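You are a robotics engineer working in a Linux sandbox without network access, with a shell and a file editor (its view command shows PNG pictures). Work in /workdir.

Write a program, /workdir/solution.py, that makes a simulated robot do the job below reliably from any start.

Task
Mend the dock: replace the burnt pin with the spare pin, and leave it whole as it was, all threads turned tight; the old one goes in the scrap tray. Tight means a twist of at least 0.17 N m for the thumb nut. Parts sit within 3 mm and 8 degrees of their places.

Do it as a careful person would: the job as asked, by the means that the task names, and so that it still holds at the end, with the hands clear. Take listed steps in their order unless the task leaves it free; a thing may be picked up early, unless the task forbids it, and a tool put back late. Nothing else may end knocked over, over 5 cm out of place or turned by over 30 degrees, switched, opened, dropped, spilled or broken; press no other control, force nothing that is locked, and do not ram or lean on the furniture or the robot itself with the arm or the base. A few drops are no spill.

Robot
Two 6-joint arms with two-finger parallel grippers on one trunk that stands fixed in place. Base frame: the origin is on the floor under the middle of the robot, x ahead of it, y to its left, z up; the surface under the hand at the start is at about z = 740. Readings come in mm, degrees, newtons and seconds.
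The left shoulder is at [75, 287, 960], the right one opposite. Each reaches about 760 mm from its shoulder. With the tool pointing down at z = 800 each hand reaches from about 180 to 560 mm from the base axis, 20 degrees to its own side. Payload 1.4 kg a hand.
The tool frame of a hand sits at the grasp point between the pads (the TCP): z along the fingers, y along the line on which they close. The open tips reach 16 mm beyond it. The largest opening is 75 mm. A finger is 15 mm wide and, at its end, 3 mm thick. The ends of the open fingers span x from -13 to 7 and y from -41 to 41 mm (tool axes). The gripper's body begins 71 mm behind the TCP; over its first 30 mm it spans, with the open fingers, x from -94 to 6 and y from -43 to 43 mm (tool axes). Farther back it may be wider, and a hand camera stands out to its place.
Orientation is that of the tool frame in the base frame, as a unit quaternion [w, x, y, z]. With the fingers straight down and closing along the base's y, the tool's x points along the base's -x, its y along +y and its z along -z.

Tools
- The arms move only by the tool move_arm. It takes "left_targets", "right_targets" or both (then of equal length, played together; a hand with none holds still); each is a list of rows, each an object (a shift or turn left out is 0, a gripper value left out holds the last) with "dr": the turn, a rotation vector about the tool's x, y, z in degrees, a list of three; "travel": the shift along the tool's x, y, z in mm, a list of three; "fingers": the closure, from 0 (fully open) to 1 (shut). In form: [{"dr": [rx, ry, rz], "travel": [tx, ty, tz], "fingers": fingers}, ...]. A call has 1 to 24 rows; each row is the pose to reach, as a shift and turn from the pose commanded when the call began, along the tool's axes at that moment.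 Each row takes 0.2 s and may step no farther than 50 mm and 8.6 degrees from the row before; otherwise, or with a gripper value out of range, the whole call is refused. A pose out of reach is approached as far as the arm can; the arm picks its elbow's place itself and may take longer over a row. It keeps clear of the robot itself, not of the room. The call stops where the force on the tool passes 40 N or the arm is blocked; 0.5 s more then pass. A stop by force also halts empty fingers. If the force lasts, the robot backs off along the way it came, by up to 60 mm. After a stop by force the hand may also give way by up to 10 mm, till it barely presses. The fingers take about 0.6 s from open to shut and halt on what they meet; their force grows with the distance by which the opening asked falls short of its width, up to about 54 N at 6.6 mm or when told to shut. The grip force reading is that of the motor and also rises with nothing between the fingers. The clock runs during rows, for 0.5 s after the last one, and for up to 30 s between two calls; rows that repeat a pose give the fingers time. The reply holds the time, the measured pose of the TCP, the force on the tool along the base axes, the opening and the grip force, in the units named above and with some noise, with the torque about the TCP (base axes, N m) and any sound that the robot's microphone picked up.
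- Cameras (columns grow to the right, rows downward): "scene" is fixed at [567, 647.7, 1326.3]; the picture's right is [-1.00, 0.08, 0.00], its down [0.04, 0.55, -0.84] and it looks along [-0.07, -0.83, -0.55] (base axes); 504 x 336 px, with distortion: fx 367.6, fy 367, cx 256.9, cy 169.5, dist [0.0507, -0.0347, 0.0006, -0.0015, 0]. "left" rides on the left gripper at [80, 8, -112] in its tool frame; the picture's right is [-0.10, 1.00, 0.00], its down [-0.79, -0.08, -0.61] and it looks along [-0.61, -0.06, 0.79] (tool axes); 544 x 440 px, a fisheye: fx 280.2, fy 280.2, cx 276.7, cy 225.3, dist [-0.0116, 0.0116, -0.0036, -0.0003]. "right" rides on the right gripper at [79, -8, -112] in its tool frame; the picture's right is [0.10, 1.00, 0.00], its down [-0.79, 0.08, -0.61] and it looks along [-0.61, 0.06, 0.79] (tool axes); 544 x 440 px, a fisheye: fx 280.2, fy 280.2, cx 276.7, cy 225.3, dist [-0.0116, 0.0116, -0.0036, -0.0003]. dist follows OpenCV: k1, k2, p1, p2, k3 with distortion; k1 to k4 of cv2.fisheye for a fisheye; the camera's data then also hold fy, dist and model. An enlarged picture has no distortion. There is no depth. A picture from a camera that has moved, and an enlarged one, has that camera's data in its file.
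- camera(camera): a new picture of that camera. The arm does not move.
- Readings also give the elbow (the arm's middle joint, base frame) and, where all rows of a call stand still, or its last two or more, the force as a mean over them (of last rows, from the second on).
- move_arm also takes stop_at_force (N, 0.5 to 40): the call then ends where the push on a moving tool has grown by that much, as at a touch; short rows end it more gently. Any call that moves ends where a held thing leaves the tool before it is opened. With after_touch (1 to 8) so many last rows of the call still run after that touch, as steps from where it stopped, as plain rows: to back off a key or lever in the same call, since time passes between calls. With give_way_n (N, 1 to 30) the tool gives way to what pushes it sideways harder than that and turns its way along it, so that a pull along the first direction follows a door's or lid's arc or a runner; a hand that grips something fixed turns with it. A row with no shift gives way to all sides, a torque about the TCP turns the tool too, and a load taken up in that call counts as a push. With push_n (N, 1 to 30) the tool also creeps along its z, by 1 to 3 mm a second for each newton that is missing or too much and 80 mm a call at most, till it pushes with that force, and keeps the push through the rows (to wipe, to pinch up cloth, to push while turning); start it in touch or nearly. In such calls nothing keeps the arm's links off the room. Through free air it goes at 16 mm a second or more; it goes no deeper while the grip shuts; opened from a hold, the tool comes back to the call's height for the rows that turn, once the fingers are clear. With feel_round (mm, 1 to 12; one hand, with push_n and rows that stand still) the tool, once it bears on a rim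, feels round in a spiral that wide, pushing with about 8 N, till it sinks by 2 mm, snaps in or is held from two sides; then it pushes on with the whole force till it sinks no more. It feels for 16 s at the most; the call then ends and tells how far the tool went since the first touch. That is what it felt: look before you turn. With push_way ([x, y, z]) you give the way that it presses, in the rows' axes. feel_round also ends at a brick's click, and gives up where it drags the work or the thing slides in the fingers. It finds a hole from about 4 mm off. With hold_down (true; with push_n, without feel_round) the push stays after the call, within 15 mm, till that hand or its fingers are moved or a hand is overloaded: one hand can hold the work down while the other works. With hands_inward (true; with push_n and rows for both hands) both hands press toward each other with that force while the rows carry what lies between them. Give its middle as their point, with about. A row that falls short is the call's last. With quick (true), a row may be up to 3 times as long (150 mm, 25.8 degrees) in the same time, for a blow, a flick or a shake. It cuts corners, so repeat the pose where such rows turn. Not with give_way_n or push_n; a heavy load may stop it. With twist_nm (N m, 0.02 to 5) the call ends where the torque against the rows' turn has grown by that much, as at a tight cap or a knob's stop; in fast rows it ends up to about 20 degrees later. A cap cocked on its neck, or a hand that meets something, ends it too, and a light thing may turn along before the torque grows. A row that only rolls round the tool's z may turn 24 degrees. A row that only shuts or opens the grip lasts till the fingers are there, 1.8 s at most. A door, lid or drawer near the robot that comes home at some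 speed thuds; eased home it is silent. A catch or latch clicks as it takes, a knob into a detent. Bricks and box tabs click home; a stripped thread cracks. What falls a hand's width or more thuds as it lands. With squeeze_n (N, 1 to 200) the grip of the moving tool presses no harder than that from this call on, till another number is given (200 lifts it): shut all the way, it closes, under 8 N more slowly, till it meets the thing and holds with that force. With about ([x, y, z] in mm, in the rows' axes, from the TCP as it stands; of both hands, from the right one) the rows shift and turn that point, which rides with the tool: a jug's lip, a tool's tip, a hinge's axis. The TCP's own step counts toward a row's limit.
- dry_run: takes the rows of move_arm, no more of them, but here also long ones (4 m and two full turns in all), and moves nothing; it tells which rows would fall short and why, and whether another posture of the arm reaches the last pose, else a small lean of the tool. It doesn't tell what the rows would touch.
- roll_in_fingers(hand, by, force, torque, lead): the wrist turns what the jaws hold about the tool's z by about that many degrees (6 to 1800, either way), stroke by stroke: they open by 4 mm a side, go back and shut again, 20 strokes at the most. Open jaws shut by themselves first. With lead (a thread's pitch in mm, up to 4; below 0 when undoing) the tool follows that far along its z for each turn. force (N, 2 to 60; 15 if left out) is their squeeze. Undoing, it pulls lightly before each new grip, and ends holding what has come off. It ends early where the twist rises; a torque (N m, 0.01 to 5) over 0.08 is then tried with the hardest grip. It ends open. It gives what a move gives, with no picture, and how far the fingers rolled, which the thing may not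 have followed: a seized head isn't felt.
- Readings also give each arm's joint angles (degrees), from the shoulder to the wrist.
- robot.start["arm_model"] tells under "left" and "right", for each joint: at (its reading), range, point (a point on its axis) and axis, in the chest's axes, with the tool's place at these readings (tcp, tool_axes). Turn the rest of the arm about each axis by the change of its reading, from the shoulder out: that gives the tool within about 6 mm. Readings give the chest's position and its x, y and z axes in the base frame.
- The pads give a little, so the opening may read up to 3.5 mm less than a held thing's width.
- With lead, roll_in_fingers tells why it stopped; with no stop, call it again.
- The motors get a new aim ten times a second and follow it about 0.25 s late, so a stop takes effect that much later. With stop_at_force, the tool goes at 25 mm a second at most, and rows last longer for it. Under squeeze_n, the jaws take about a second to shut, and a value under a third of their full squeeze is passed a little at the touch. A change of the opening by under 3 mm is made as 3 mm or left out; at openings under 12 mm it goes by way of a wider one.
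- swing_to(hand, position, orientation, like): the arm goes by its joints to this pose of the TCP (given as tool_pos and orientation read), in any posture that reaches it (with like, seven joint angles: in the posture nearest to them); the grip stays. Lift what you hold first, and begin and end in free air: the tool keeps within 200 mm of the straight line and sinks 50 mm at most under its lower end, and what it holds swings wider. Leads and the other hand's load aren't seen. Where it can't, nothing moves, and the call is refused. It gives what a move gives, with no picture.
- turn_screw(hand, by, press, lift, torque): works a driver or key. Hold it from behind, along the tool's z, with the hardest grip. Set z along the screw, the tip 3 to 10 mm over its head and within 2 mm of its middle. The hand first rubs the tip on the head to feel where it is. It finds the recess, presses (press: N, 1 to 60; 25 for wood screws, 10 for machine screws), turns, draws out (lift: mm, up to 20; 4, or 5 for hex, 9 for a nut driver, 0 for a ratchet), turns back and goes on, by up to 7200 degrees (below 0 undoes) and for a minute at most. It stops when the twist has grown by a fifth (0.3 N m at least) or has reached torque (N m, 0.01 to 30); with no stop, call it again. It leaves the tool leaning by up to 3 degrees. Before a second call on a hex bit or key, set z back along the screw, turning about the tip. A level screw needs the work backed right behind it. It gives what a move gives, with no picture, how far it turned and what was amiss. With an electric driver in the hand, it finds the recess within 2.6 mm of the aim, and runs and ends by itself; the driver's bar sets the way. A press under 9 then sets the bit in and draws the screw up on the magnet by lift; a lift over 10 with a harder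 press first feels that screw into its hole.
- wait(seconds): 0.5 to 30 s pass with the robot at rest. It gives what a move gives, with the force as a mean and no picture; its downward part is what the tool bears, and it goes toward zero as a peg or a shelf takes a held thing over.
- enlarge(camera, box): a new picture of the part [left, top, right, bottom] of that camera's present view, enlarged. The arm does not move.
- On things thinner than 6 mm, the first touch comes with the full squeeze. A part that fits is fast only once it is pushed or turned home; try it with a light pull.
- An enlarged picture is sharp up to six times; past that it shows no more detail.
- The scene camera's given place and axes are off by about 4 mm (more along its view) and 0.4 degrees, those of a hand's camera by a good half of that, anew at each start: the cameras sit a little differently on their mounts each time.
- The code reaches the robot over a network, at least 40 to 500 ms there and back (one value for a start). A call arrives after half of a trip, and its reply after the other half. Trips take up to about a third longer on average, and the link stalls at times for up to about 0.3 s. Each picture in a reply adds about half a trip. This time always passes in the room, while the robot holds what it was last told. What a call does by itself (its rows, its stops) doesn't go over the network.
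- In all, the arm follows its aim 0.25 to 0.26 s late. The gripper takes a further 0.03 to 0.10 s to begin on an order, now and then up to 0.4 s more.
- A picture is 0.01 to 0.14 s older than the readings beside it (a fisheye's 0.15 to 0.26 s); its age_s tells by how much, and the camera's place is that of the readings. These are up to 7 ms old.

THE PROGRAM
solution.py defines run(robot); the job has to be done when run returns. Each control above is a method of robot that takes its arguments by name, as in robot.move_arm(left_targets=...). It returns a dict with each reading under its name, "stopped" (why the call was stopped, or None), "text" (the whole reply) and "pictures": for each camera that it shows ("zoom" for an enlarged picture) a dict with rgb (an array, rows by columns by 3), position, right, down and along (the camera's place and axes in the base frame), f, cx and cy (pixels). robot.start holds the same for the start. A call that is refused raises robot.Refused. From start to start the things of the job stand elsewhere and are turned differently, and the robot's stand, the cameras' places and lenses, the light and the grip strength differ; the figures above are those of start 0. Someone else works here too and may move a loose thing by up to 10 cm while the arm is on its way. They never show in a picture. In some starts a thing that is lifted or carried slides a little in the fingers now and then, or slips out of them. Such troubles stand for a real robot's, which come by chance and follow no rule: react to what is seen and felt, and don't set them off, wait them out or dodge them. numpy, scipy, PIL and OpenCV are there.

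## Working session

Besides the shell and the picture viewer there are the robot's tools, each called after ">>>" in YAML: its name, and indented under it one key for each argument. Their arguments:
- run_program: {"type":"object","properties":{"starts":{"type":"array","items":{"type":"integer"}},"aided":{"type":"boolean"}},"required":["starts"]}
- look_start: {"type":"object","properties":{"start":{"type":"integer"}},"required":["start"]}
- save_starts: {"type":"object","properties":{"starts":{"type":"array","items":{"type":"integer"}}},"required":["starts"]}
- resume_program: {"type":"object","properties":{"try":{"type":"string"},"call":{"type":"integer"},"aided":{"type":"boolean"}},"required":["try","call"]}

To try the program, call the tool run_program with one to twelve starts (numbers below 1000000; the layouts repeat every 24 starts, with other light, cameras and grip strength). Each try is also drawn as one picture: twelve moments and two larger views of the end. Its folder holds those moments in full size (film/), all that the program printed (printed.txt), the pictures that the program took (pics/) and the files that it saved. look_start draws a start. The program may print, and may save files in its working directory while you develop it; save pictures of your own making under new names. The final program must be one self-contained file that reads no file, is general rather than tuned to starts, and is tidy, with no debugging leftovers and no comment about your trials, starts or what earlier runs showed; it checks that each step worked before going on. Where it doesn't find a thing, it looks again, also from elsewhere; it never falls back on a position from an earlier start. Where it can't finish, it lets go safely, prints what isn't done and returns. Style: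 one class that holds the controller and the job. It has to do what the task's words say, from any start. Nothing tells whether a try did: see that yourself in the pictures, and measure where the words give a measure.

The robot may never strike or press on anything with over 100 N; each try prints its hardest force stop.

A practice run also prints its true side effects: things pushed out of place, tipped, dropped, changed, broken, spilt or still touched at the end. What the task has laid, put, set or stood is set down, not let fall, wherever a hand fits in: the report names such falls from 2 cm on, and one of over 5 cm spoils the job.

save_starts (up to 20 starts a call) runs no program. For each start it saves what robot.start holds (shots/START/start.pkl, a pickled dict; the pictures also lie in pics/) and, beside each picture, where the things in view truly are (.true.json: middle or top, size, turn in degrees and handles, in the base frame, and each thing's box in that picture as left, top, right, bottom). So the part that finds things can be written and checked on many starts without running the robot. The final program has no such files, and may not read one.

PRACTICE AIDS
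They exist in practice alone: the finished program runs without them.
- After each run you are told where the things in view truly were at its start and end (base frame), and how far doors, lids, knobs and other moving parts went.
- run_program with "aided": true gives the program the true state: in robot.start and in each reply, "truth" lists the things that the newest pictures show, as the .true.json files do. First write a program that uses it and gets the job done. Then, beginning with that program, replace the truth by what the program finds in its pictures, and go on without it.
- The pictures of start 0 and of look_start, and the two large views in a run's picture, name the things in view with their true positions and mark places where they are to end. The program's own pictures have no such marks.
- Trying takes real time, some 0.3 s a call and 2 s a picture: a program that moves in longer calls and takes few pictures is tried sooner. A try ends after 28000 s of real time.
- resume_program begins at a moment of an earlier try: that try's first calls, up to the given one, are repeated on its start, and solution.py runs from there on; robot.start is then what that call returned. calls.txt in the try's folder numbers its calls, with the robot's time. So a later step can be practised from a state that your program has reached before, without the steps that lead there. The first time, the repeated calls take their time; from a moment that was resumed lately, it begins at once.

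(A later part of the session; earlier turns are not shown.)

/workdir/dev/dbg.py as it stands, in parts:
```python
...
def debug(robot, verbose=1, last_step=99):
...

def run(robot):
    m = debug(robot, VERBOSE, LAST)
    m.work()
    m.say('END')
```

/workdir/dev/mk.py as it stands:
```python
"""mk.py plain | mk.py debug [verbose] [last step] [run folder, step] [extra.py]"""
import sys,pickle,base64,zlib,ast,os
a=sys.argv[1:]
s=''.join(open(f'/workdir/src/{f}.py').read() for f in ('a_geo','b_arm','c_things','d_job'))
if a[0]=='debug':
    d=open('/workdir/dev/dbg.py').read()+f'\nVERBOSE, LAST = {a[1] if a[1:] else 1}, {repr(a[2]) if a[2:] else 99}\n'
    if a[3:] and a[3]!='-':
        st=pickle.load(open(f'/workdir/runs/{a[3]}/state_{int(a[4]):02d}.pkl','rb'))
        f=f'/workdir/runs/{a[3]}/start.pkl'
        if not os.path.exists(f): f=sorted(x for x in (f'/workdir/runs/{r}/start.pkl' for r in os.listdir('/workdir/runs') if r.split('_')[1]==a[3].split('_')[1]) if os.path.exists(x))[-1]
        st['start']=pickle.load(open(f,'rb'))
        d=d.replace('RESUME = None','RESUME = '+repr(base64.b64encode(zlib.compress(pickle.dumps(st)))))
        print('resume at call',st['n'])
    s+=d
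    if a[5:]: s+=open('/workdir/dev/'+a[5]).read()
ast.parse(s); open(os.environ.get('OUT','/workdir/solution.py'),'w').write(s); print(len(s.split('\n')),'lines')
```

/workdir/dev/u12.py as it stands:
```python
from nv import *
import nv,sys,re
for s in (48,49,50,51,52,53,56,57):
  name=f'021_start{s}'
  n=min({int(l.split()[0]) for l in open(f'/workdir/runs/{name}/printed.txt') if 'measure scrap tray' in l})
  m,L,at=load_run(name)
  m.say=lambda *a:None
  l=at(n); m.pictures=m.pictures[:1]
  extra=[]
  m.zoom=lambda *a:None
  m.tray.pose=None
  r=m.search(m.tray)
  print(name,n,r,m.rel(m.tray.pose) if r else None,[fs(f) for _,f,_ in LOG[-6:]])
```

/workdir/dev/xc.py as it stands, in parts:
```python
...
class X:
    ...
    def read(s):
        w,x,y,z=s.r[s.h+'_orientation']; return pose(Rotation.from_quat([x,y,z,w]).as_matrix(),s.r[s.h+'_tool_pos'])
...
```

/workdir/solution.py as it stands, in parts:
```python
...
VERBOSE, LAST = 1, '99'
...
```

```bash
cd /workdir/dev; export OMP_NUM_THREADS=1; sed -i 's/\[fs(f) for _,f,_ in LOG/[nv.fs(f) for _,f,_ in nv.LOG/' u12.py; python3 u12.py; cat mock.py | head -80
```

```text
021_start48 20 True [ 59.12 299.35  -1.1   -1.67   0.41   0.46] ['0.92/36', '0.85/33', '0.87/34', '0.92/36', '0.92/36', '0.80/32']
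021_start49 20 True [ 65.73 307.48  -1.16  -0.28   0.42   0.32] ['0.74/35', '0.74/34', '0.77/36', '0.72/34', '0.60/28', '0.56/27']
021_start50 20 True [ 69.25 313.67  -1.38   1.49   0.16   0.88] ['0.84/37', '0.93/39', '0.84/37', '0.84/36', '0.77/34', '0.67/31']
021_start51 25 True [ 67.8  312.39  -7.86   0.23  -0.94   0.09] ['0.70/30', '0.70/30', '0.70/30', '0.67/29']
021_start52 19 True [ 65.33 309.67  -3.92   0.04   0.36 179.43] ['0.87/41', '0.88/42', '0.88/42', '0.90/43', '0.77/37', '0.75/36']
021_start53 26 True [  65.44  307.93   -7.43    0.22    0.02 -179.54] ['0.73/35', '0.68/32', '0.68/30', '0.71/32', '0.29/15']
021_start56 20 True [ -62.53 -303.55   -2.42    2.26    0.85 -179.53] ['0.75/39', '0.77/40', '0.73/37', '0.52/26', '0.42/21', '0.62/31']
021_start57 21 True [ 70.09 297.28  -2.5    3.56   2.59  93.75] ['0.92/35', '0.92/35', '0.92/35', '0.91/32']
"""Kinematic stand-in for the robot: no physics, only enough to exercise the program."""
import sys,os,pickle,subprocess
os.environ['OUT']=f'/tmp/sol_{os.getpid()}.py'; os.environ['OMP_NUM_THREADS']='1'; os.environ['OPENBLAS_NUM_THREADS']='1'
subprocess.run(['python3','/workdir/dev/mk.py','debug',os.environ.get('V','1')],stdout=subprocess.DEVNULL)
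exec(compile(open(os.environ['OUT']).read(),os.environ['OUT'],'exec'))
os.makedirs('/tmp/mock',exist_ok=True); os.chdir('/tmp/mock')
RGB=np.array([(80,112,97),(185,190,185),(170,105,45),(40,42,42),(150,38,35),(135,115,50),(48,80,140),(45,47,47)],float)
class Mock:
    class Refused(Exception): pass
    def __init__(s,dock,spare,seed=0,mirror=1,yaw=0):
        s.rng=np.random.default_rng(seed); S=pickle.load(open('/workdir/shots/0/start.pkl','rb')); s.S=S; s.clock=0.
        s.arms={h:arm_of(h,S) for h in ('right','left')}
        for a in s.arms.values():
            a.state[:9]=s.rng.normal(0,[.5,.5,.5,3,3,3,8,8,3]); a.q=a.home*1.; a.w=75.; a.held=None; a.mount=a.mount@twist(s.rng.normal(0,[2,2,2,.2,.2,.2])); a.read=a.command
        s.w=DockMender(Record(start=S)); s.w.set_dock(shift(*dock,TABLE)@spin(yaw)); s.w.spare.pose=shift(*spare,TABLE); s.w.tray.pose=shift(dock[0]+60,dock[1]+300*mirror,TABLE)
        for n in s.w.nuts: n.h=0.
        s.start={**S,**s.reply()}; s.hook=lambda s,a:None; s.worst=99
    def true(s,a): return rough_pose(a,a.q)
    def reply(s,text=''):
        r=dict(clock=s.clock,stopped=None,text=text)
        for h,a in s.arms.items():
            q=np.zeros(7); q[JOINTS]=a.q
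            r.update({h+'_tool_pos':a.read[:3,3].round(1).tolist(),h+'_orientation':np.roll(Rotation.from_matrix(a.read[:3,:3]).as_quat(),1).round(3).tolist(),h+'_joint angles':q.tolist(),h+'_width':a.w,h+'_wrist_force':[0,0,0.],h+'_ft_torque':[0,0,getattr(a,'tq',0.)]})
        return r
    def wait(s,seconds): s.clock+=seconds; return s.reply()
    def floor(s,t,P):
        L=inv(s.w.dock)@P; low=apply(P,t.shape.points)[:,2].min()
        if abs(L[0,3])<55 and abs(L[1,3])<100 and t.seat is not None:
            seat=t.seat if t.shape is not NUT else shift(0,np.sign(L[1,3])*72,76)
            return TABLE+(seat[2,3] if size((L-seat)[:2,3])<1.3 else t.seat[2,3]+t.entry)-low
        return TABLE+(4 if size((P-s.w.tray.pose)[:2,3])<50 else 0)-low
    def move_arm(s,quick=False,squeeze_n=None,twist_nm=None,push_n=None,feel_round=None,push_way=None,stop_at_force=None,**k):
        (key,rows),=k.items(); a=s.arms[key.split('_')[0]]; assert 1<=len(rows)<=24; base=a.command; prev=base; s.clock+=.5; a.tq=0.
        for r in rows:
            c=base@twist(r['travel']+r['dr']); d=twist_of(inv(prev)@c); prev=c; s.clock+=.2
            if size(d[:3])>(150 if quick else 50) or size(d[3:])>(25.8 if quick else 8.6): raise s.Refused('step %s'%d)
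        for r in rows:
            a.command=base@twist(r['travel']+r['dr']); old=s.true(a); goal=shift(z=-2)@a.command
            a.q,miss=solve(a,goal,a.q,a.range)
            if miss>1: a.read=a.command=links(a,a.q)[0]; return s.reply('out of reach %s'%a.q)
            t=a.held
            if t is not None and t.shape is NUT and t.h is not None:
                T=s.true(a); t.h+=wrap(bearing(T[:3,1])-bearing(old[:3,1]))/360
                a.tq=max(-3.6*t.h,0)
                if twist_nm and a.tq>twist_nm: a.read=a.command=links(a,a.q)[0]; return {**s.reply(),'stopped':'twist'}
                t.h=float(min(t.h,6)); t.pose=shift(*t.pose[:2,3],TABLE+70+max(t.h,0)); up=(T@a.hold-t.pose)[2,3]
                if up>3 and t.h>=5.9: t.h=None
                elif up>3: a.q=solve(a,shift(z=3-up)@goal,a.q,a.range)[0]
            if t is not None and not(t.shape is NUT and t.h is not None):
                up=s.floor(t,s.true(a)@a.hold)
                if up>0: a.q=solve(a,shift(z=up)@goal,a.q,a.range)[0]
                t.pose=s.true(a)@a.hold
            a.read=links(a,a.q)[0]
            if 'fingers' in r:
                w=75*(1-r['fingers'])
                if t is not None and w>a.gw:
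                    a.held=None
                    if t.shape is NUT and abs((inv(s.w.dock)@t.pose)[2,3]-76)<1.5 and t.h is None: t.h=6.
                elif t is None and w<a.w:
                    for t,g in [(t,g) for t in s.w.things[:-1] for g in t.grasps]:
                        Q=inv(s.true(a))@t.pose@g.sites; P=Q[:,:3,3]-PAD
                        if w<g.width<a.w and ((size(P)<9)&(abs(Q[:,1,1])>.9)).any():
                            if t.round and not(t.shape is NUT and t.h is not None): t.pose=shift(*(-P[0,1]*s.true(a)[:3,1]))@t.pose
                            a.gw=g.width; a.held=t; a.hold=inv(s.true(a))@t.pose; break
                a.w=w if a.held is None else a.gw-.4
            g=s.w.clearance(gripper(round(a.w)),s.true(a)[None],5,a.held)[0]
            if g<0: print('MOCK collision %.1f'%g,s.true(a)[:3,3])
            s.hook(s,a)
        return s.reply()
    def render(s,a,rays,shape):
        into=inv(s.true(a)@a.mount); bodies=[(gripper(round(a.w,1)),inv(a.mount))]+[(sh,into@p) for sh,p in s.w.bodies()]
        depth,col=cast(bodies,rays); rgb=RGB[col]; P=apply(inv(into@s.w.bridge.pose),rays*depth[:,None])
        for y in (0,-23,72,-72): rgb[(col==ORANGE)&(np.hypot(P[:,0],P[:,1]-y)<4)]=20
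        return np.clip(cv2.GaussianBlur(rgb.reshape(*shape,3),(0,0),.7)+s.rng.normal(0,2,(*shape,3)),0,255).astype(np.uint8)
    def camera(s,camera):
        s.a=s.arms[camera]; d=dict(s.S['pictures'][camera]); s.p=picture_of(d); v,u=grid(np.arange(440.),np.arange(544.))
        d['rgb']=s.render(s.a,rays_of(s.p,np.c_[u,v]),(440,544)); return dict(pictures={camera:d})
    def enlarge(s,camera,box):
        c=rays_of(s.p,np.array([[(box[0]+box[2])/2,(box[1]+box[3])/2]]))[0]; R=turn(np.degrees(np.cross(UP,c)*np.arccos(c[2])/size(np.cross(UP,c)))); N=300
        f=280*N/max(box[2]-box[0],box[3]-box[1]); v,u=grid(np.arange(N*1.),np.arange(N*1.)); A=s.p.axes@R
```

```bash
cd /workdir/dev; export OMP_NUM_THREADS=1; python3 - <<'EOF'
p='dbg.py'; s=open(p).read()
s=s.replace("def run(robot):\n    m = debug(robot, VERBOSE, LAST)\n","""def run(robot):
    import builtins, io
    log = open('log.txt', 'w')
    def tee(*a):
        builtins.print(*a, file=log, flush=True)
        if str(a[0]).startswith(('Beginning', 'Stopped')): builtins.print(robot_n(), *a)
    globals()['print'] = tee
    m = debug(robot, VERBOSE, LAST)
    robot_n = lambda: m.robot.n
""")
open(p,'w').write(s)
EOF
tail -n 16 dbg.py; (python3 mock.py 550 -150 400 -263 > /tmp/m1.txt 2>&1 &  python3 mock.py 500 150 400 263 -1 180 > /tmp/m2.txt 2>&1; wait); tail -n 4 /tmp/m1.txt /tmp/m2.txt; grep -c "anew" /tmp/m1.txt /tmp/m2.txt; grep "MOCK\|Stopped" /tmp/m1.txt /tmp/m2.txt; python3 mk.py debug 1 99
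```

```text
    else:
        pickle.dump({k: ({c: {a: b for a, b in p.items() if a != 'rgb'} for c, p in v.items()} if k == 'pictures' else v) for k, v in robot.start.items()}, open('start.pkl', 'wb'))
    return m


def run(robot):
    import builtins, io
    log = open('log.txt', 'w')
    def tee(*a):
        builtins.print(*a, file=log, flush=True)
        if str(a[0]).startswith(('Beginning', 'Stopped')): builtins.print(robot_n(), *a)
    globals()['print'] = tee
    m = debug(robot, VERBOSE, LAST)
    robot_n = lambda: m.robot.n
    m.work()
    m.say('END')
==> /tmp/m1.txt <==

==> /tmp/m2.txt <==
/tmp/m1.txt:0
/tmp/m2.txt:0
1853 lines
```

```bash
cd /workdir/dev; tail -n 12 mock.py; wc -l /tmp/mock/log.txt; grep -a "=====\|END\|MOCK\|anew" /tmp/mock/log.txt | cut -c1-120 | tail -n 30
```

```text
    def camera(s,camera):
        s.a=s.arms[camera]; d=dict(s.S['pictures'][camera]); s.p=picture_of(d); v,u=grid(np.arange(440.),np.arange(544.))
        d['rgb']=s.render(s.a,rays_of(s.p,np.c_[u,v]),(440,544)); return dict(pictures={camera:d})
    def enlarge(s,camera,box):
        c=rays_of(s.p,np.array([[(box[0]+box[2])/2,(box[1]+box[3])/2]]))[0]; R=turn(np.degrees(np.cross(UP,c)*np.arccos(c[2])/size(np.cross(UP,c)))); N=300
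        f=280*N/max(box[2]-box[0],box[3]-box[1]); v,u=grid(np.arange(N*1.),np.arange(N*1.)); A=s.p.axes@R
        return dict(pictures=dict(zoom=dict(rgb=s.render(s.a,unit(np.c_[(u-N/2)/f,(v-N/2)/f,1+0*u])@R.T,(N,N)),right=A[:,0],down=A[:,1],along=A[:,2],f=f,cx=N/2,cy=N/2)))
    def report(s):
        for t in s.w.things: print('  TRUE',t.name,twist_of(inv(s.w.dock)@t.pose),getattr(t,'h',''))
if __name__=='__main__':
    a=[float(x) for x in sys.argv[1:]]
    r=Mock(a[:2],a[2:4],0,*a[4:]); run(r); r.report()
169 /tmp/mock/log.txt
   0     0    0 r ===== find the dock and its parts
  29    37   15 l ===== take off the firs  30    44    29    37   16 l strokes left 11 [-119.4  100.6]
  87   135   29 l ===== take off the second thumb nut
 180   347   49 r ===== take off the bridge
MOCK collision -1.4 [ 355.3 -133.6  755. 19 203   376   55 r   measure bridge 0.99/244 [-194.8   22.3    0.2    0.     0
 203   376   55 r ===== put the burnt pin in the scrap tr 19 203   376   56 r plan burnt pin left final cost 4.2 w14 fro
 227   409   61 l ===== fit th 217   322   227   409   63 l plan spare pin right final cost 2.4 w14 from p[-153.6 -113.8
 260   447   69 r ===== fit the bridge
 295   485   76 r ===== fit the ring
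 328   517   84 r ===== put on and tighten the first thumb nut
 358   546   93 r ===== put on and tighten the first thumb nut
 393   626   99 r ===== put on and tighten the second thumb nut
 423   656  107 r ===== put on and tighten the second thumb nut
 471   817  115 r END
```

>>> run_program:
  starts: [72,73,74,75,76,77,78,79,80,81,82,83]

```text
start 72: the program ran to its end; ended at 935 s after 507 calls; force stops 0; side effects: none; picture: runs/023_start72/film.png
truly, at the start (base frame, mm): spare pin middle [400.0, -263.0, 762.0], turned 66.0 degrees; insulating bridge middle [500.0, -150.0, 799.0], turned -90.0 degrees; dock ring middle [500.0, -150.0, 814.0], turned -90.0 degrees; thumb nut middle [500.0, -78.0, 823.0], turned -90.0 degrees; thumb nut middle [500.0, -222.0, 823.0], turned -90.0 degrees; dock scrap top [560.0, 150.0, 744.0], turned -90.0 degrees; spares board middle [540.0, -350.0, 750.0], turned -90.0 degrees; scrap tray middle [560.0, 150.0, 757.0], turned -90.0 degrees
truly, at the end (base frame, mm): blue pin middle [500.0, -173.0, 784.0], turned -90.0 degrees; insulating bridge middle [500.0, -150.0, 799.0], turned -90.0 degrees; dock ring middle [500.0, -151.0, 814.0], turned -90.0 degrees; thumb nut middle [500.0, -78.0, 823.0], turned -50.0 degrees; thumb nut middle [500.0, -222.0, 823.0], turned -13.0 degrees; burnt pin middle [563.0, 150.0, 766.0], turned -30.0 degrees; dock scrap top [561.0, 149.0, 744.0], turned -90.0 degrees; spares board middle [540.0, -350.0, 750.0], turned -90.0 degrees; scrap tray middle [561.0, 149.0, 757.0], turned -90.0 degrees

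start 73: the program ran to its end; ended at 1099 s after 523 calls; force stops 0; side effects: none; picture: runs/023_start73/film.png
truly, at the start (base frame, mm): spare pin middle [610.0, -138.0, 762.0], turned 161.0 degrees; insulating bridge middle [500.0, -100.0, 799.0], turned -90.0 degrees; dock ring middle [500.0, -100.0, 814.0], turned -90.0 degrees; thumb nut middle [500.0, -28.0, 823.0], turned -90.0 degrees; thumb nut middle [500.0, -172.0, 823.0], turned -90.0 degrees; dock scrap top [560.0, 200.0, 744.0], turned -90.0 degrees; spares board middle [540.0, -300.0, 750.0], turned -90.0 degrees; scrap tray middle [560.0, 200.0, 757.0], turned -90.0 degrees
truly, at the end (base frame, mm): blue pin middle [500.0, -123.0, 784.0], turned -90.0 degrees; spare pin middle [500.0, -100.0, 784.0], turned -131.0 degrees; insulating bridge middle [500.0, -101.0, 799.0], turned -90.0 degrees; dock ring middle [500.0, -100.0, 814.0], turned -90.0 degrees; thumb nut middle [500.0, -28.0, 823.0], turned -57.0 degrees; thumb nut middle [500.0, -172.0, 823.0], turned -48.0 degrees; burnt pin middle [564.0, 201.0, 766.0], turned -45.0 degrees; dock scrap top [561.0, 200.0, 744.0], turned -90.0 degrees; spares board middle [540.0, -300.0, 750.0], turned -90.0 degrees; scrap tray middle [561.0, 200.0, 757.0], turned -90.0 degrees

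start 74: the program ran to its end; ended at 1043 s after 494 calls; force stops 0; side effects: none; picture: runs/023_start74/film.png
truly, at the start (base frame, mm): spare pin middle [476.0, -332.0, 762.0], turned 45.0 degrees; insulating bridge middle [500.0, -150.0, 799.0], turned -90.0 degrees; dock ring middle [500.0, -150.0, 814.0], turned -90.0 degrees; thumb nut middle [500.0, -78.0, 823.0], turned -90.0 degrees; thumb nut middle [500.0, -222.0, 823.0], turned -90.0 degrees; dock scrap top [560.0, 150.0, 744.0], turned -90.0 degrees; scrap tray middle [560.0, 150.0, 757.0], turned -90.0 degrees; spares board middle [540.0, -350.0, 750.0], turned -90.0 degrees
truly, at the end (base frame, mm): blue pin middle [500.0, -173.0, 784.0], turned -90.0 degrees; spare pin middle [500.0, -150.0, 784.0], turned 143.0 degrees; insulating bridge middle [500.0, -150.0, 799.0], turned -90.0 degrees; dock ring middle [500.0, -151.0, 814.0], turned -90.0 degrees; thumb nut middle [500.0, -78.0, 823.0], turned 1.0 degrees; thumb nut middle [500.0, -222.0, 823.0], turned -29.0 degrees; burnt pin middle [564.0, 150.0, 766.0], turned -31.0 degrees; dock scrap top [561.0, 149.0, 744.0], turned -90.0 degrees; spares board middle [540.0, -350.0, 750.0], turned -90.0 degrees; scrap tray middle [561.0, 149.0, 757.0], turned -90.0 degrees
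291 Beginning anew: the ring is not where it was.

start 75: the program ran to its end; ended at 1059 s after 515 calls; force stops 0; side effects: none; picture: runs/023_start75/film.png
truly, at the start (base frame, mm): spare pin middle [627.0, -136.0, 762.0], turned 33.0 degrees; insulating bridge middle [500.0, -150.0, 799.0], turned -90.0 degrees; dock ring middle [500.0, -150.0, 814.0], turned -90.0 degrees; thumb nut middle [500.0, -78.0, 823.0], turned -90.0 degrees; thumb nut middle [500.0, -222.0, 823.0], turned -90.0 degrees; dock scrap top [560.0, 150.0, 744.0], turned -90.0 degrees; scrap tray middle [560.0, 150.0, 757.0], turned -90.0 degrees; spares board middle [540.0, -350.0, 750.0], turned -90.0 degrees
truly, at the end (base frame, mm): blue pin middle [500.0, -173.0, 784.0], turned -90.0 degrees; spare pin middle [500.0, -150.0, 784.0], turned 126.0 degrees; insulating bridge middle [500.0, -150.0, 799.0], turned -90.0 degrees; dock ring middle [500.0, -151.0, 814.0], turned -90.0 degrees; thumb nut middle [500.0, -78.0, 823.0], turned -19.0 degrees; thumb nut middle [500.0, -222.0, 823.0], turned -16.0 degrees; burnt pin middle [566.0, 151.0, 766.0], turned -45.0 degrees; dock scrap top [561.0, 149.0, 744.0], turned -90.0 degrees; spares board middle [540.0, -350.0, 750.0], turned -90.0 degrees; scrap tray middle [561.0, 149.0, 757.0], turned -90.0 degrees
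270 Beginning anew: the bridge is not where it was.

start 76: the program ran to its end; ended at 1260 s after 530 calls; force stops 0; side effects: none; picture: runs/023_start76/film.png
truly, at the start (base frame, mm): spare pin middle [572.0, -157.0, 762.0], turned -40.0 degrees; insulating bridge middle [500.0, -100.0, 799.0], turned -90.0 degrees; dock ring middle [500.0, -100.0, 814.0], turned -90.0 degrees; thumb nut middle [500.0, -28.0, 823.0], turned -90.0 degrees; thumb nut middle [500.0, -172.0, 823.0], turned -90.0 degrees; dock scrap top [560.0, 200.0, 744.0], turned -90.0 degrees; scrap tray middle [560.0, 200.0, 757.0], turned -90.0 degrees; spares board middle [540.0, -300.0, 750.0], turned -90.0 degrees
truly, at the end (base frame, mm): blue pin middle [500.0, -123.0, 784.0], turned -90.0 degrees; spare pin middle [500.0, -100.0, 784.0], turned 54.0 degrees; insulating bridge middle [500.0, -100.0, 799.0], turned -90.0 degrees; dock ring middle [500.0, -101.0, 814.0], turned -90.0 degrees; thumb nut middle [500.0, -28.0, 823.0], turned -79.0 degrees; thumb nut middle [500.0, -172.0, 823.0], turned -30.0 degrees; burnt pin middle [563.0, 198.0, 766.0], turned -45.0 degrees; dock scrap top [560.0, 200.0, 744.0], turned -90.0 degrees; spares board middle [540.0, -300.0, 750.0], turned -90.0 degrees; scrap tray middle [560.0, 200.0, 757.0], turned -90.0 degrees
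250 Beginning anew: the spare pin is not where it was.

start 77: the program ran to its end; ended at 997 s after 472 calls; force stops 0; side effects: none; picture: runs/023_start77/film.png
truly, at the start (base frame, mm): spare pin middle [392.0, -189.0, 762.0], turned -45.0 degrees; insulating bridge middle [500.0, -150.0, 799.0], turned -90.0 degrees; dock ring middle [500.0, -150.0, 814.0], turned -90.0 degrees; thumb nut middle [500.0, -78.0, 823.0], turned -90.0 degrees; thumb nut middle [500.0, -222.0, 823.0], turned -90.0 degrees; dock scrap top [560.0, 150.0, 744.0], turned -90.0 degrees; spares board middle [540.0, -350.0, 750.0], turned -90.0 degrees; scrap tray middle [560.0, 150.0, 757.0], turned -90.0 degrees
truly, at the end (base frame, mm): blue pin middle [500.0, -173.0, 784.0], turned -90.0 degrees; insulating bridge middle [500.0, -150.0, 799.0], turned -90.0 degrees; dock ring middle [500.0, -150.0, 814.0], turned -90.0 degrees; thumb nut middle [500.0, -78.0, 823.0], turned -36.0 degrees; thumb nut middle [500.0, -222.0, 823.0], turned -28.0 degrees; burnt pin middle [564.0, 150.0, 766.0], turned -45.0 degrees; dock scrap top [561.0, 149.0, 744.0], turned -90.0 degrees; spares board middle [540.0, -350.0, 750.0], turned -90.0 degrees; scrap tray middle [561.0, 149.0, 757.0], turned -90.0 degrees

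start 78: the program ran to its end; ended at 1078 s after 471 calls; force stops 0; side effects: none; picture: runs/023_start78/film.png
truly, at the start (base frame, mm): spare pin middle [362.0, -212.0, 762.0], turned -6.0 degrees; insulating bridge middle [500.0, -200.0, 799.0], turned -90.0 degrees; dock ring middle [500.0, -200.0, 814.0], turned -90.0 degrees; thumb nut middle [500.0, -128.0, 823.0], turned -90.0 degrees; thumb nut middle [500.0, -272.0, 823.0], turned -90.0 degrees; dock scrap top [560.0, 100.0, 744.0], turned -90.0 degrees; spares board middle [540.0, -400.0, 750.0], turned -90.0 degrees; scrap tray middle [560.0, 100.0, 757.0], turned -90.0 degrees
truly, at the end (base frame, mm): blue pin middle [500.0, -223.0, 784.0], turned -90.0 degrees; insulating bridge middle [500.0, -200.0, 799.0], turned -90.0 degrees; dock ring middle [500.0, -200.0, 814.0], turned -90.0 degrees; thumb nut middle [500.0, -128.0, 823.0], turned -28.0 degrees; thumb nut middle [500.0, -272.0, 823.0], turned -43.0 degrees; burnt pin middle [562.0, 100.0, 766.0], turned -45.0 degrees; dock scrap top [561.0, 99.0, 744.0], turned -90.0 degrees; spares board middle [540.0, -400.0, 750.0], turned -90.0 degrees

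start 79: the program ran to its end; ended at 984 s after 486 calls; force stops 0; side effects: none; picture: runs/023_start79/film.png
truly, at the start (base frame, mm): spare pin middle [601.0, -380.0, 770.0], turned 129.0 degrees; insulating bridge middle [500.0, -250.0, 799.0], turned -90.0 degrees; dock ring middle [500.0, -250.0, 814.0], turned -90.0 degrees; thumb nut middle [500.0, -178.0, 823.0], turned -90.0 degrees; thumb nut middle [500.0, -322.0, 823.0], turned -90.0 degrees; dock scrap top [560.0, 50.0, 744.0], turned -90.0 degrees; scrap tray middle [560.0, 50.0, 757.0], turned -90.0 degrees; spares board middle [572.0, -407.0, 750.0], turned -89.0 degrees
truly, at the end (base frame, mm): insulating bridge middle [500.0, -251.0, 799.0], turned -90.0 degrees; dock ring middle [500.0, -251.0, 814.0], turned -90.0 degrees; thumb nut middle [500.0, -178.0, 823.0], turned -32.0 degrees; thumb nut middle [500.0, -322.0, 823.0], turned -14.0 degrees; burnt pin middle [563.0, 53.0, 766.0], turned -150.0 degrees; dock scrap top [560.0, 50.0, 744.0], turned -90.0 degrees; spares board middle [572.0, -407.0, 750.0], turned -89.0 degrees
228 Beginning anew: the fingers missed the spare pin.

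start 80: the program ran to its end; ended at 1098 s after 509 calls; force stops 0; side effects: none; picture: runs/023_start80/film.png
truly, at the start (base frame, mm): spare pin middle [414.0, -224.0, 762.0], turned 175.0 degrees; insulating bridge middle [500.0, -50.0, 799.0], turned -90.0 degrees; dock ring middle [500.0, -50.0, 814.0], turned -90.0 degrees; thumb nut middle [500.0, 22.0, 823.0], turned -90.0 degrees; thumb nut middle [500.0, -122.0, 823.0], turned -90.0 degrees; dock scrap top [560.0, 250.0, 744.0], turned -90.0 degrees; spares board middle [540.0, -250.0, 750.0], turned -90.0 degrees; scrap tray middle [560.0, 250.0, 757.0], turned -90.0 degrees
truly, at the end (base frame, mm): insulating bridge middle [500.0, -51.0, 799.0], turned -90.0 degrees; dock ring middle [500.0, -51.0, 814.0], turned -90.0 degrees; thumb nut middle [500.0, 22.0, 823.0], turned -78.0 degrees; thumb nut middle [500.0, -122.0, 823.0], turned -28.0 degrees; burnt pin middle [563.0, 250.0, 766.0], turned -15.0 degrees; dock scrap top [560.0, 250.0, 744.0], turned -90.0 degrees; scrap tray middle [560.0, 250.0, 757.0], turned -90.0 degrees; spares board middle [540.0, -250.0, 750.0], turned -90.0 degrees

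start 81: the program ran to its end; ended at 1203 s after 530 calls; force stops 0; side effects: none; picture: runs/023_start81/film.png
truly, at the start (base frame, mm): spare pin middle [458.0, -272.0, 762.0], turned 112.0 degrees; insulating bridge middle [550.0, -250.0, 799.0], turned -90.0 degrees; dock ring middle [550.0, -250.0, 814.0], turned -90.0 degrees; thumb nut middle [550.0, -178.0, 823.0], turned -90.0 degrees; thumb nut middle [550.0, -322.0, 823.0], turned -90.0 degrees; dock scrap top [610.0, 50.0, 744.0], turned -90.0 degrees; spares board middle [590.0, -450.0, 750.0], turned -90.0 degrees; scrap tray middle [610.0, 50.0, 757.0], turned -90.0 degrees
truly, at the end (base frame, mm): blue pin middle [550.0, -273.0, 784.0], turned -90.0 degrees; spare pin middle [550.0, -250.0, 784.0], turned -162.0 degrees; insulating bridge middle [550.0, -251.0, 799.0], turned -90.0 degrees; dock ring middle [550.0, -250.0, 814.0], turned -90.0 degrees; thumb nut middle [550.0, -178.0, 823.0], turned -25.0 degrees; thumb nut middle [550.0, -322.0, 823.0], turned -61.0 degrees; burnt pin middle [614.0, 46.0, 766.0], turned -150.0 degrees; dock scrap top [610.0, 50.0, 744.0], turned -90.0 degrees; spares board middle [590.0, -450.0, 750.0], turned -90.0 degrees
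243 Beginning anew: the scrap tray is not where it was.

start 82: the program ran to its end; ended at 864 s after 470 calls; force stops 0; side effects: none; picture: runs/023_start82/film.png
truly, at the start (base frame, mm): spare pin middle [576.0, -341.0, 762.0], turned 45.0 degrees; insulating bridge middle [500.0, -200.0, 799.0], turned -90.0 degrees; dock ring middle [500.0, -200.0, 814.0], turned -90.0 degrees; thumb nut middle [500.0, -128.0, 823.0], turned -90.0 degrees; thumb nut middle [500.0, -272.0, 823.0], turned -90.0 degrees; dock scrap top [560.0, 100.0, 744.0], turned -90.0 degrees; scrap tray middle [560.0, 100.0, 757.0], turned -90.0 degrees; spares board middle [540.0, -400.0, 750.0], turned -90.0 degrees
truly, at the end (base frame, mm): blue pin middle [500.0, -223.0, 784.0], turned -90.0 degrees; spare pin middle [500.0, -200.0, 784.0], turned 137.0 degrees; insulating bridge middle [500.0, -200.0, 799.0], turned -90.0 degrees; dock ring middle [500.0, -201.0, 814.0], turned -90.0 degrees; thumb nut middle [500.0, -128.0, 823.0], turned -29.0 degrees; thumb nut middle [500.0, -272.0, 823.0], turned -34.0 degrees; burnt pin middle [562.0, 101.0, 766.0], turned -45.0 degrees; dock scrap top [561.0, 99.0, 744.0], turned -90.0 degrees; spares board middle [540.0, -400.0, 750.0], turned -90.0 degrees

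start 83: the program ran to its end; ended at 1071 s after 519 calls; force stops 1, the hardest at 40 N; side effects: none; picture: runs/023_start83/film.png
truly, at the start (base frame, mm): spare pin middle [351.0, -240.0, 762.0], turned -164.0 degrees; insulating bridge middle [500.0, -150.0, 799.0], turned -90.0 degrees; dock ring middle [500.0, -150.0, 814.0], turned -90.0 degrees; thumb nut middle [500.0, -78.0, 823.0], turned -90.0 degrees; thumb nut middle [500.0, -222.0, 823.0], turned -90.0 degrees; dock scrap top [560.0, 150.0, 744.0], turned -90.0 degrees; scrap tray middle [560.0, 150.0, 757.0], turned -90.0 degrees; spares board middle [540.0, -350.0, 750.0], turned -90.0 degrees
truly, at the end (base frame, mm): blue pin middle [500.0, -173.0, 784.0], turned -90.0 degrees; insulating bridge middle [500.0, -151.0, 799.0], turned -90.0 degrees; dock ring middle [500.0, -151.0, 814.0], turned -90.0 degrees; thumb nut middle [500.0, -78.0, 823.0], turned 6.0 degrees; thumb nut middle [500.0, -222.0, 823.0], turned -21.0 degrees; burnt pin middle [564.0, 150.0, 766.0], turned -30.0 degrees; dock scrap top [562.0, 149.0, 744.0], turned -90.0 degrees; spares board middle [540.0, -350.0, 750.0], turned -90.0 degrees; scrap tray middle [562.0, 149.0, 757.0], turned -90.0 degrees
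357 Beginning anew: the fingers missed the first thumb nut.
362 Beginning anew: the first thumb nut is not where it was.
```

```bash
cd /workdir; grep -n "40 N\|force on the tool pass\|passed" runs/023_start83/log.txt | cut -c1-420; grep -n "!!" runs/023_start83/log.txt | cut -c1-200; for s in 72 73 74 75 76 77 78 79 80 81 82 83; do echo "$s: $(grep -c 'insert False' runs/023_start$s/log.txt) false; $(grep 'measure spare pin' runs/023_start$s/log.txt | tail -n 1 | cut -c18-100)"; done
```

```text
133:   !! stopped in row 2 (right hand): the force on the tool passed its limit at 40 N (the readings are from after the stop); the commanded pose is now the measured one | right joints allow a turn about the tool's z of: [10.0, -80.0] the right tool went since the first touch: [-0.4, 0.5, -15.5] stops so far: 1, the hardest at 40 N stopped in row 2 (right hand): the force on the tool passed its limit at 40 N (the re
134: 302   601  777 r   feel -14.8 stopped in row 2 (right hand): the force on the tool passed its limit at 40 N (the readings are from after the stop); the commanded pose is now the measured one F[ 0.6 -0.3 -1.3] T[0.03, 0.03, 0.06] w47.3
149:   !! stopped in row 2 (right hand): the force on the tool changed by as much as was asked; the commanded pose now lies on the row's line, as far along as the tool got | right joints allow a turn about the tool's z of: [160.0, -80.0] stops so far: 1, the hardest at 40 N stopped in row 2 (right hand): the force on the tool changed by as much as was asked; the commanded pose now lies on the row's line, as far along
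185:   !! stopped in row 2 (right hand): the force on the tool changed by as much as was asked; the commanded pose now lies on the row's line, as far along as the tool got | right joints allow a turn about the tool's z of: [140.0, -100.0] stops so far: 1, the hardest at 40 N stopped in row 2 (right hand): the force on the tool changed by as much as was asked; the commanded pose now lies on the row's line, as far alon
194:   !! stopped in row 5 (right hand): the torque grew by the amount asked; the commanded pose is now the measured one | right joints allow a turn about the tool's z of: [230.0, -10.0] stops so far: 1, the hardest at 40 N stopped in row 5 (right hand): the torque grew by the amount asked; the commanded pose is now the measured one
197:   !! stopped in row 4 (right hand): the torque grew by the amount asked; the commanded pose is now the measured one | right joints allow a turn about the tool's z of: [230.0, 0.0] stops so far: 1, the hardest at 40 N stopped in row 4 (right hand): the torque grew by the amount asked; the commanded pose is now the measured one
218:   !! stopped in row 8 (right hand): the torque grew by the amount asked; the commanded pose is now the measured one | right joints allow a turn about the tool's z of: [170.0, -70.0] stops so far: 1, the hardest at 40 N stopped in row 8 (right hand): the torque grew by the amount asked; the commanded pose is now the measured one
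133:   !! stopped in row 2 (right hand): the force on the tool passed its limit at 40 N (the readings are from after the stop); the commanded pose is now the measured one | right joints allow a turn a
149:   !! stopped in row 2 (right hand): the force on the tool changed by as much as was asked; the commanded pose now lies on the row's line, as far along as the tool got | right joints allow a turn 
185:   !! stopped in row 2 (right hand): the force on the tool changed by as much as was asked; the commanded pose now lies on the row's line, as far along as the tool got | right joints allow a turn 
194:   !! stopped in row 5 (right hand): the torque grew by the amount asked; the commanded pose is now the measured one | right joints allow a turn about the tool's z of: [230.0, -10.0] stops so far:
197:   !! stopped in row 4 (right hand): the torque grew by the amount asked; the commanded pose is now the measured one | right joints allow a turn about the tool's z of: [230.0, 0.0] stops so far: 1
218:   !! stopped in row 8 (right hand): the torque grew by the amount asked; the commanded pose is now the measured one | right joints allow a turn about the tool's z of: [170.0, -70.0] stops so far:
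72: 0 false;    measure spare pin 0.66/121 [-0.4 -0.2 21.8  0.1  0.2 75.1] by [-0.1 -1.  -0.5]
73: 0 false;    measure spare pin 0.78/144 [-0.1  0.  21.5 -0.5  0.4 74.4] by [-0.3 -0.1 -0.8]
74: 1 false;    measure spare pin 0.71/127 [ 0.1 -0.1 21.6 -0.5  0.1 75.1] by [ 0.   0.1 -0.1]
75: 0 false;    measure spare pin 0.78/127 [ 0.   0.2 21.4 -0.6  0.5 89.2] by [ 0.1 -1.3 -0.6]
76: 0 false;    measure spare pin 0.71/129 [ -0.   -0.1  21.7  -0.3   0.5 105.1] by [ 0.2 -1.  -
77: 0 false;    measure spare pin 0.69/126 [-0.2  0.2 21.3  0.   0.2 90. ] by [-0.2 -0.  -0.3]
78: 0 false;    measure spare pin 0.63/121 [-0.3  0.2 21.6 -0.1  0.2 75. ] by [-0.2 -0.7  0.3]
79: 0 false;    measure spare pin 0.72/133 [ -0.1   0.7  20.9  -0.7   0.8 120. ] by [ 0.1 -0.5 -
80: 0 false;    measure spare pin 0.69/125 [-0.3  0.3 21.1 -0.6  0.2 75.1] by [ 0.  -1.5 -0.1]
81: 0 false;    measure spare pin 0.75/137 [-0.1  0.1 21.1 -0.7  0.3 89.9] by [ 0.2  0.5 -0.4]
82: 0 false;    measure spare pin 0.67/119 [-0.3  0.7 20.4 -0.6  0.3 90. ] by [-0.2 -0.3 -1.5]
83: 0 false;    measure spare pin 0.70/130 [-0.3  0.1 21.5  0.1  0.3 60.1] by [-0.2  0.2  0.1]
```

```bash
cd /workdir; sed -n 122,140p runs/023_start83/log.txt | grep -v '!!' | cut -c1-220; for s in 72 73 74 75 76 77 78 79 80 81 82 83; do echo "== $s"; sed -n '/===== fit the bridge/,/===== fit the ring/p' runs/023_start$s/log.txt | grep "load\|press\|feel \|insert\|plan" | grep -v '!!'| sed 's/stopped in row.*//; s/F\[.*//' | cut -c18-130 | tail -n 9; done
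```

```text
 262   536  697 r   dock 1 0.79/34 ok [ 0.1  2.2  1.4  0.2 -0.1  0.1] 
 263   536  700 r   measure bridge 0.98/315 [ -58.4 -230.     1.2    0.6    0.2   20. ] by [-0.5  2.   1.3]
 267   543  705 r   lower ok 4 z [-0.9  0.3  0.1 -0.2] miss [ 0.8  0.4 -0.2 -0.2 -0.1  0.2] lead [ 1.  -2.  -2.2] F[-0.4 -1.   0.4] T[-0.03, 0.0, 0.02] w68.4
 269   547  709 r   rise 22 -> 20 True F[-0.8  0.9 -1.8] T[0.02, -0.01, -0.04] w47.3
 269   547  709 r travel p[ -0.   17.4 124.6] h-88 l8 q [ 18  49  60  74  96 106]
 273   552  721 r   load ['0.98/196'] [ 1.6 -0.2 -0.2  0.3 -0.7  0.1] at [ -0.8  -0.1 105.9  -0.8   0.6   0.1]
 282   567  733 r   lower ok 9 z [ 6.4  2.  -0.7 -3.5  5.7 -1.  -2.  -2.  -0.3] miss [ 0.9  0.5 -0.3  0.1 -0.2  0. ] lead [ 3.1 -0.2  1.9] F[-2.9 -0.3 -1.5] T[0.02, 0.0, -0.03] w47.3
 286   569  742 r   load ['0.97/450'] [-0.   0.2 -0.3 -0.   0.  -0.1] at [-1.1  1.1 86.9  0.   0.1  0.2]
 291   578  751 r   lower ok 5 z [ 6.2  1.1 -0.5 -1.1 -1.7] miss [ 0.3  0.5 -1.7 -0.1  0.2 -0.1] lead [ 2.9 -1.   2.2] F[ 0.5 -0.1 -0.7] T[0.0, 0.01, -0.03] w47.3
 295   580  759 r   load ['0.97/446'] [ 0.  -0.   0.1  0.1  0.1  0. ] at [ 0.1 -0.7 87.7  0.2 -0.1  0.1]
 301   590  767 r   press -> 16.1 z [ -1.9  -2.2  -2.4  -5.8 -10.5] miss [  0.1  -0.5 -10.5  -0.1   0.    0.1] F[0.3 1.  4. ] T[-0.36, 0.03, -0.06] w47.3
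 302   601  777 r   feel -14.8 stopped in row 2 (right hand): the force on the tool passed its limit at 40 N (the readings are from after the stop); the commanded pose is now the measured one F[ 0.6 -0.3 -1.3] T[0.03, 0.
 304   604  781 r   press -> 0.5 z [-4.3 -4.5] miss [ 0.1 -0.1 -4.5  0.4 -0.3 -0. ] F[-1.6 -0.5  1.9] T[-0.08, -0.02, -0.05] w47.3
 304   604  781 r   insert True [-0.1  0.  54.6 -0.4  0.3  0. ]
 309   610  789 r   measure bridge 0.97/303 [ 0.  -0.5 54.6  0.1 -0.2 -0. ] by [ 0.2 -0.5 -0.1]
 309   610  789 r ===== fit the ring
 309   610  791 r plan ring right final cost 0.1 w7 from p[-171.   196.4   25.5] h62 l15 to p[-45.   22.   88.5] h62 l15 tilt 0 1.8s
 309   610  791 r travel p[-171.   196.4   59.5] h62 l15 q [ 51  42  88  36  86 -10]
== 72
 plan bridge right final cost 1.8 w48 from p[-59.3 183.8  22. ] h-266 l22 to p[  0.  -49.7  73.1] h-266 l22 tilt 
   load ['0.98/254'] [ 0.5 -0.4  0.4  0.1 -0.   0.5] at [ -4.2  -0.1 100.2  -1.2   1.6  -0.2]
   load ['1.00/651'] [-0.1  0.2 -0.  -0.1 -0.  -0. ] at [ 0.6 -1.1 87.7  0.1 -0.2  0.4]
   load ['0.99/656'] [ 0.  0. -0.  0.  0. -0.] at [ 1.1 -0.4 86.8 -0.2 -0.2  0.1]
   press -> 16.1 z [-3.  -2.1 -1.2 -6.4] miss [-0.2  0.3 -6.4 -0.1  0.2  0.3] 
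   feel 0.4 
   press -> 1.0 z [ 1.8  0.2 -0.6 -4.3 -5. ] miss [-0.3 -1.2 -5.  -0.5  0.1  0.3] 
   insert True [ 0.7  1.4 55.4  0.5 -0.1 -0.3]
== 73
 plan bridge right final cost 2.2 w48 from p[-189.4  -18.5   19.4] h90 l7 to p[ -0.  -32.4  72.6] h90 l8 tilt 0 1
   load ['0.98/135'] [-0.4 -0.   0.1  0.1 -0.1 -0.2] at [ -2.4   3.1 106.6  -0.3   0.1   0.4]
   load ['0.99/367'] [-0.   0.2 -0.2 -0.1 -0.  -0. ] at [-0.  -0.9 86.9  0.2 -0.1 -0.1]
   press -> 15.4 z [ -2.8  -5.5  -2.7  -5.6 -10.3] miss [  0.2  -0.8 -10.3  -0.   -0.4  -0. ] 
   feel -7.5 
   press -> 8.1 z [-5.2] miss [ 0.  -0.4 -5.2 -0.3  0.1 -0.1] 
   feel -6.4 
   press -> 0.9 z [-4.4 -4.9] miss [ 0.3  0.6 -4.9  0.5 -0.2  0.1] 
   insert True [-0.3 -0.8 54.6 -0.5  0.2 -0.1]
== 74
 plan bridge right final cost 2.1 w48 from p[-189.2  -13.6   19.2] h88 l7 to p[  0.  -17.4  72.6] h88 l8 tilt 0 0
   load ['0.98/154'] [-0.2 -0.1 -0.4  0.1 -0.4  0. ] at [ -2.7   1.4 106.8   0.3   0.2   0.7]
   load ['0.99/431'] [-0.   0.1 -0.   0.1  0.1 -0.1] at [ 0.4 -0.6 86.  -0.  -0.1 -0. ]
   press -> 15.5 z [-0.8  0.  -2.2 -6.6] miss [-0.4  0.3 -6.6 -0.1  0.2 -0.1] 
   feel -14.2 
   press -> 0.5 z [-4.5 -4.5] miss [ 0.2  0.1 -4.5  0.5  0.3  0.2] 
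   insert True [-0.1 -0.2 54.4 -0.5 -0.3 -0.2]
== 75
 plan bridge right final cost 1.6 w48 from p[-166.8  157.9   23.1] h90 l15 to p[ -0.  -33.4  73. ] h90 l14 tilt 0
   load ['0.98/194'] [-1.5  0.4  0.7  0.2 -0.1 -1.3] at [ -3.4   2.1 106.5  -0.9  -0.2   1.3]
   load ['0.99/458'] [-0.   0.2 -0.   0.   0.1 -0.1] at [ 0.  -0.9 87.2 -0.2  0.1  0.1]
   press -> 16.3 z [ 0.8 -0.7 -0.5 -5.9] miss [-0.3  0.3 -5.9 -0.1  0.5  0.2] 
   feel -7.1 
   press -> 3.9 z [-3.9 -4.8 -7.9] miss [ 0.2 -0.  -7.9 -0.2  0.7  0.1] 
   feel -2.8 
   press -> 0.1 z [-3.9 -4.1] miss [ 0.3 -0.3 -4.1 -0.4  0.2 -0.1] 
   insert True [-0.3  0.4 54.4  0.4 -0.2  0.1]
== 76
 plan bridge right final cost 2.3 w48 from p[-120.8 -174.    19.3] h86 l15 to p[  0.  -33.6  73. ] h86 l15 tilt 0
   load ['0.98/203'] [-0.   0.1  0.2 -0.1 -0.2 -0.3] at [ -3.   -3.5 106.9   0.    0.7   0.2]
   load ['0.99/499'] [-0.1  0.2  0.  -0.2  0.  -0. ] at [-0.4 -0.2 87.  -0.3  0.2 -0.1]
   press -> 16.6 z [-0.3 -0.9 -4.1 -9.2] miss [-0.6 -0.1 -9.2  0.1  0.6  0.1] 
   feel -0.1 
   press -> 0.6 z [ 4.3  0.8  0.5 -4.3 -4.6] miss [-0.4 -0.3 -4.6 -0.1  0.2 -0.1] 
   insert True [ 0.4  0.3 54.6  0.1 -0.2  0.1]
== 77
 plan bridge right final cost 1.2 w48 from p[-189.    90.5   21.1] h-268 l7 to p[ -0.  -17.3  72.6] h-268 l8 tilt
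   load ['0.99/201'] [-0.4 -0.2  0.3  0.2 -0.6 -0. ] at [ -0.7   0.6 106.8   0.1  -0.1   0.2]
   load ['0.99/468'] [ 0.   0.2 -0.2  0.   0.2 -0.1] at [-0.4 -0.  86.1 -0.2 -0.2 -0.1]
   press -> 15.5 z [-0.2  0.2 -0.6 -5.1] miss [-0.2 -0.1 -5.1 -0.1  0.  -0.3] 
   feel -14.4 
   press -> 0.3 z [-4.3 -4.3] miss [-0.1 -0.7 -4.3  0.2  0.  -0.1] 
   insert True [ 0.1  0.6 54.3 -0.2 -0.   0.1]
== 78
 plan bridge right final cost 0.9 w48 from p[-81.8 222.4  23. ] h85 l7 to p[ -0.  -17.2  72.7] h85 l7 tilt 0 1.2s
   load ['0.98/190'] [-0.4 -0.2  0.   0.2 -0.2  0.2] at [ -3.3  -0.8 100.   -0.2   0.9   0.2]
   load ['0.99/428'] [-0.1  0.2 -0.4  0.  -0.3 -0.1] at [-0.8 -0.5 84.9  0.2 -0.   0.1]
   press -> 16.1 z [-2.5 -1.6 -1.8 -6.1] miss [-0.5  0.3 -6.1  0.   0.4  0. ] 
   feel -0.2 
   press -> 0.6 z [ 0.4 -1.  -1.1 -4.6] miss [-0.1 -0.7 -4.6  0.  -0.2  0.3] 
   insert True [ 0.1  0.7 54.6 -0.1  0.2 -0.3]
== 79
   feel -3.8 
   press -> 25.0 z [-6.3] miss [-0.8 -0.9 -6.3 -1.7  0.5  0.3] 
   feel -3.1 
   press -> 13.3 z [ 1.5 -2.2 -6.4] miss [-0.   0.5 -6.4 -0.9 -0.3 -0. ] 
   feel -5.7 
   press -> 5.5 z [-4.  -7.8] miss [-0.1  0.5 -7.8 -0.   0.1  0. ] 
   feel -4.7 
   press -> 0.5 z [-4.5] miss [-0.5  0.6 -4.5 -0.1  0.1  0.2] 
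   insert True [ 0.5 -0.6 54.4  0.1 -0.1 -0.2]
== 80
 plan bridge right final cost 2.1 w48 from p[-187.4  -90.3   20.8] h-268 l15 to p[ -0.  -33.6  73. ] h-268 l15 ti
   load ['0.99/256'] [ 0.3  0.   0.4  0.2 -0.1 -0.2] at [ -2.   -0.9 105.2  -1.1  -0.   -0.2]
   load ['0.99/637'] [-0.   0.2 -0.1 -0.3 -0.1 -0. ] at [-1.2 -1.2 83.5  0.1  0.6  0.1]
   press -> 15.9 z [ 2.8 -0.6 -5.2] miss [-0.7  0.1 -5.2 -0.3  0.4 -0. ] 
   feel 0.0 
   press -> -0.4 z [ 3.1  2.8  0.5 -3.6] miss [-0.4 -0.5 -3.6 -0.3  0.1  0. ] 
   insert True [ 0.5  0.6 53.8  0.3 -0.1 -0. ]
== 81
   load ['0.98/153'] [-0.2 -0.1  1.   0.  -0.4  0.2] at [-3.3 -3.7 98.9 -1.   1.3  0.1]
   load ['0.99/317'] [ 0.   0.2 -0.3 -0.   0.  -0.1] at [-1.9  1.6 84.5  0.3  0.3  0. ]
   load ['0.99/312'] [-0.1 -0.1  0.   0.1  0.   0. ] at [ 1.1  0.4 87.5  0.1 -0.2  0. ]
   press -> 15.9 z [-1.8 -2.4 -1.6 -5.7] miss [-1.1  1.  -5.7  0.1  0.1 -0. ] 
   feel -9.4 
   press -> 4.9 z [-4.6 -8.4] miss [-0.6 -0.5 -8.4 -0.4  0.3 -0.2] 
   feel -4.1 
   press -> 0.4 z [-4.4] miss [ 0.1 -0.4 -4.4 -1.2  0.1 -0.1] 
   insert True [-0.1  0.8 54.4  1.2 -0.1  0.1]
== 82
 plan bridge right final cost 2.2 w48 from p[ -48.1 -205.6   18.7] h-94 l-0 to p[ 0. 16. 72.] h-94 l0 tilt 0 0.6s
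   load ['0.98/170'] [ 0.5 -0.1  0.9  0.2 -0.6  0. ] at [ -2.   -2.1 102.9  -0.8   0.4  -0.2]
   load ['0.99/355'] [ 0.   0.1 -0.5 -0.  -0.  -0. ] at [ 0.   1.4 87.5 -0.1 -0.3  0.1]
   press -> 0.6 z [-3.8 -0.8 -0.1 -1.5 -2.3 -1.3 -4.6] miss [-0.4  0.8 -4.6 -0.  -0.   0.2] 
   insert True [ 0.4 -0.7 54.6  0.   0.  -0.2]
== 83
 plan bridge right final cost 2.1 w48 from p[ -63.8 -215.9   18.6] h-68 l7 to p[-0.  17.4 72.6] h-88 l8 tilt 0 1.
   load ['0.98/196'] [ 1.6 -0.2 -0.2  0.3 -0.7  0.1] at [ -0.8  -0.1 105.9  -0.8   0.6   0.1]
   load ['0.97/450'] [-0.   0.2 -0.3 -0.   0.  -0.1] at [-1.1  1.1 86.9  0.   0.1  0.2]
   load ['0.97/446'] [ 0.  -0.   0.1  0.1  0.1  0. ] at [ 0.1 -0.7 87.7  0.2 -0.1  0.1]
   press -> 16.1 z [ -1.9  -2.2  -2.4  -5.8 -10.5] miss [  0.1  -0.5 -10.5  -0.1   0.    0.1] 
   feel -14.8 
   press -> 0.5 z [-4.3 -4.5] miss [ 0.1 -0.1 -4.5  0.4 -0.3 -0. ] 
   insert True [-0.1  0.  54.6 -0.4  0.3  0. ]
```

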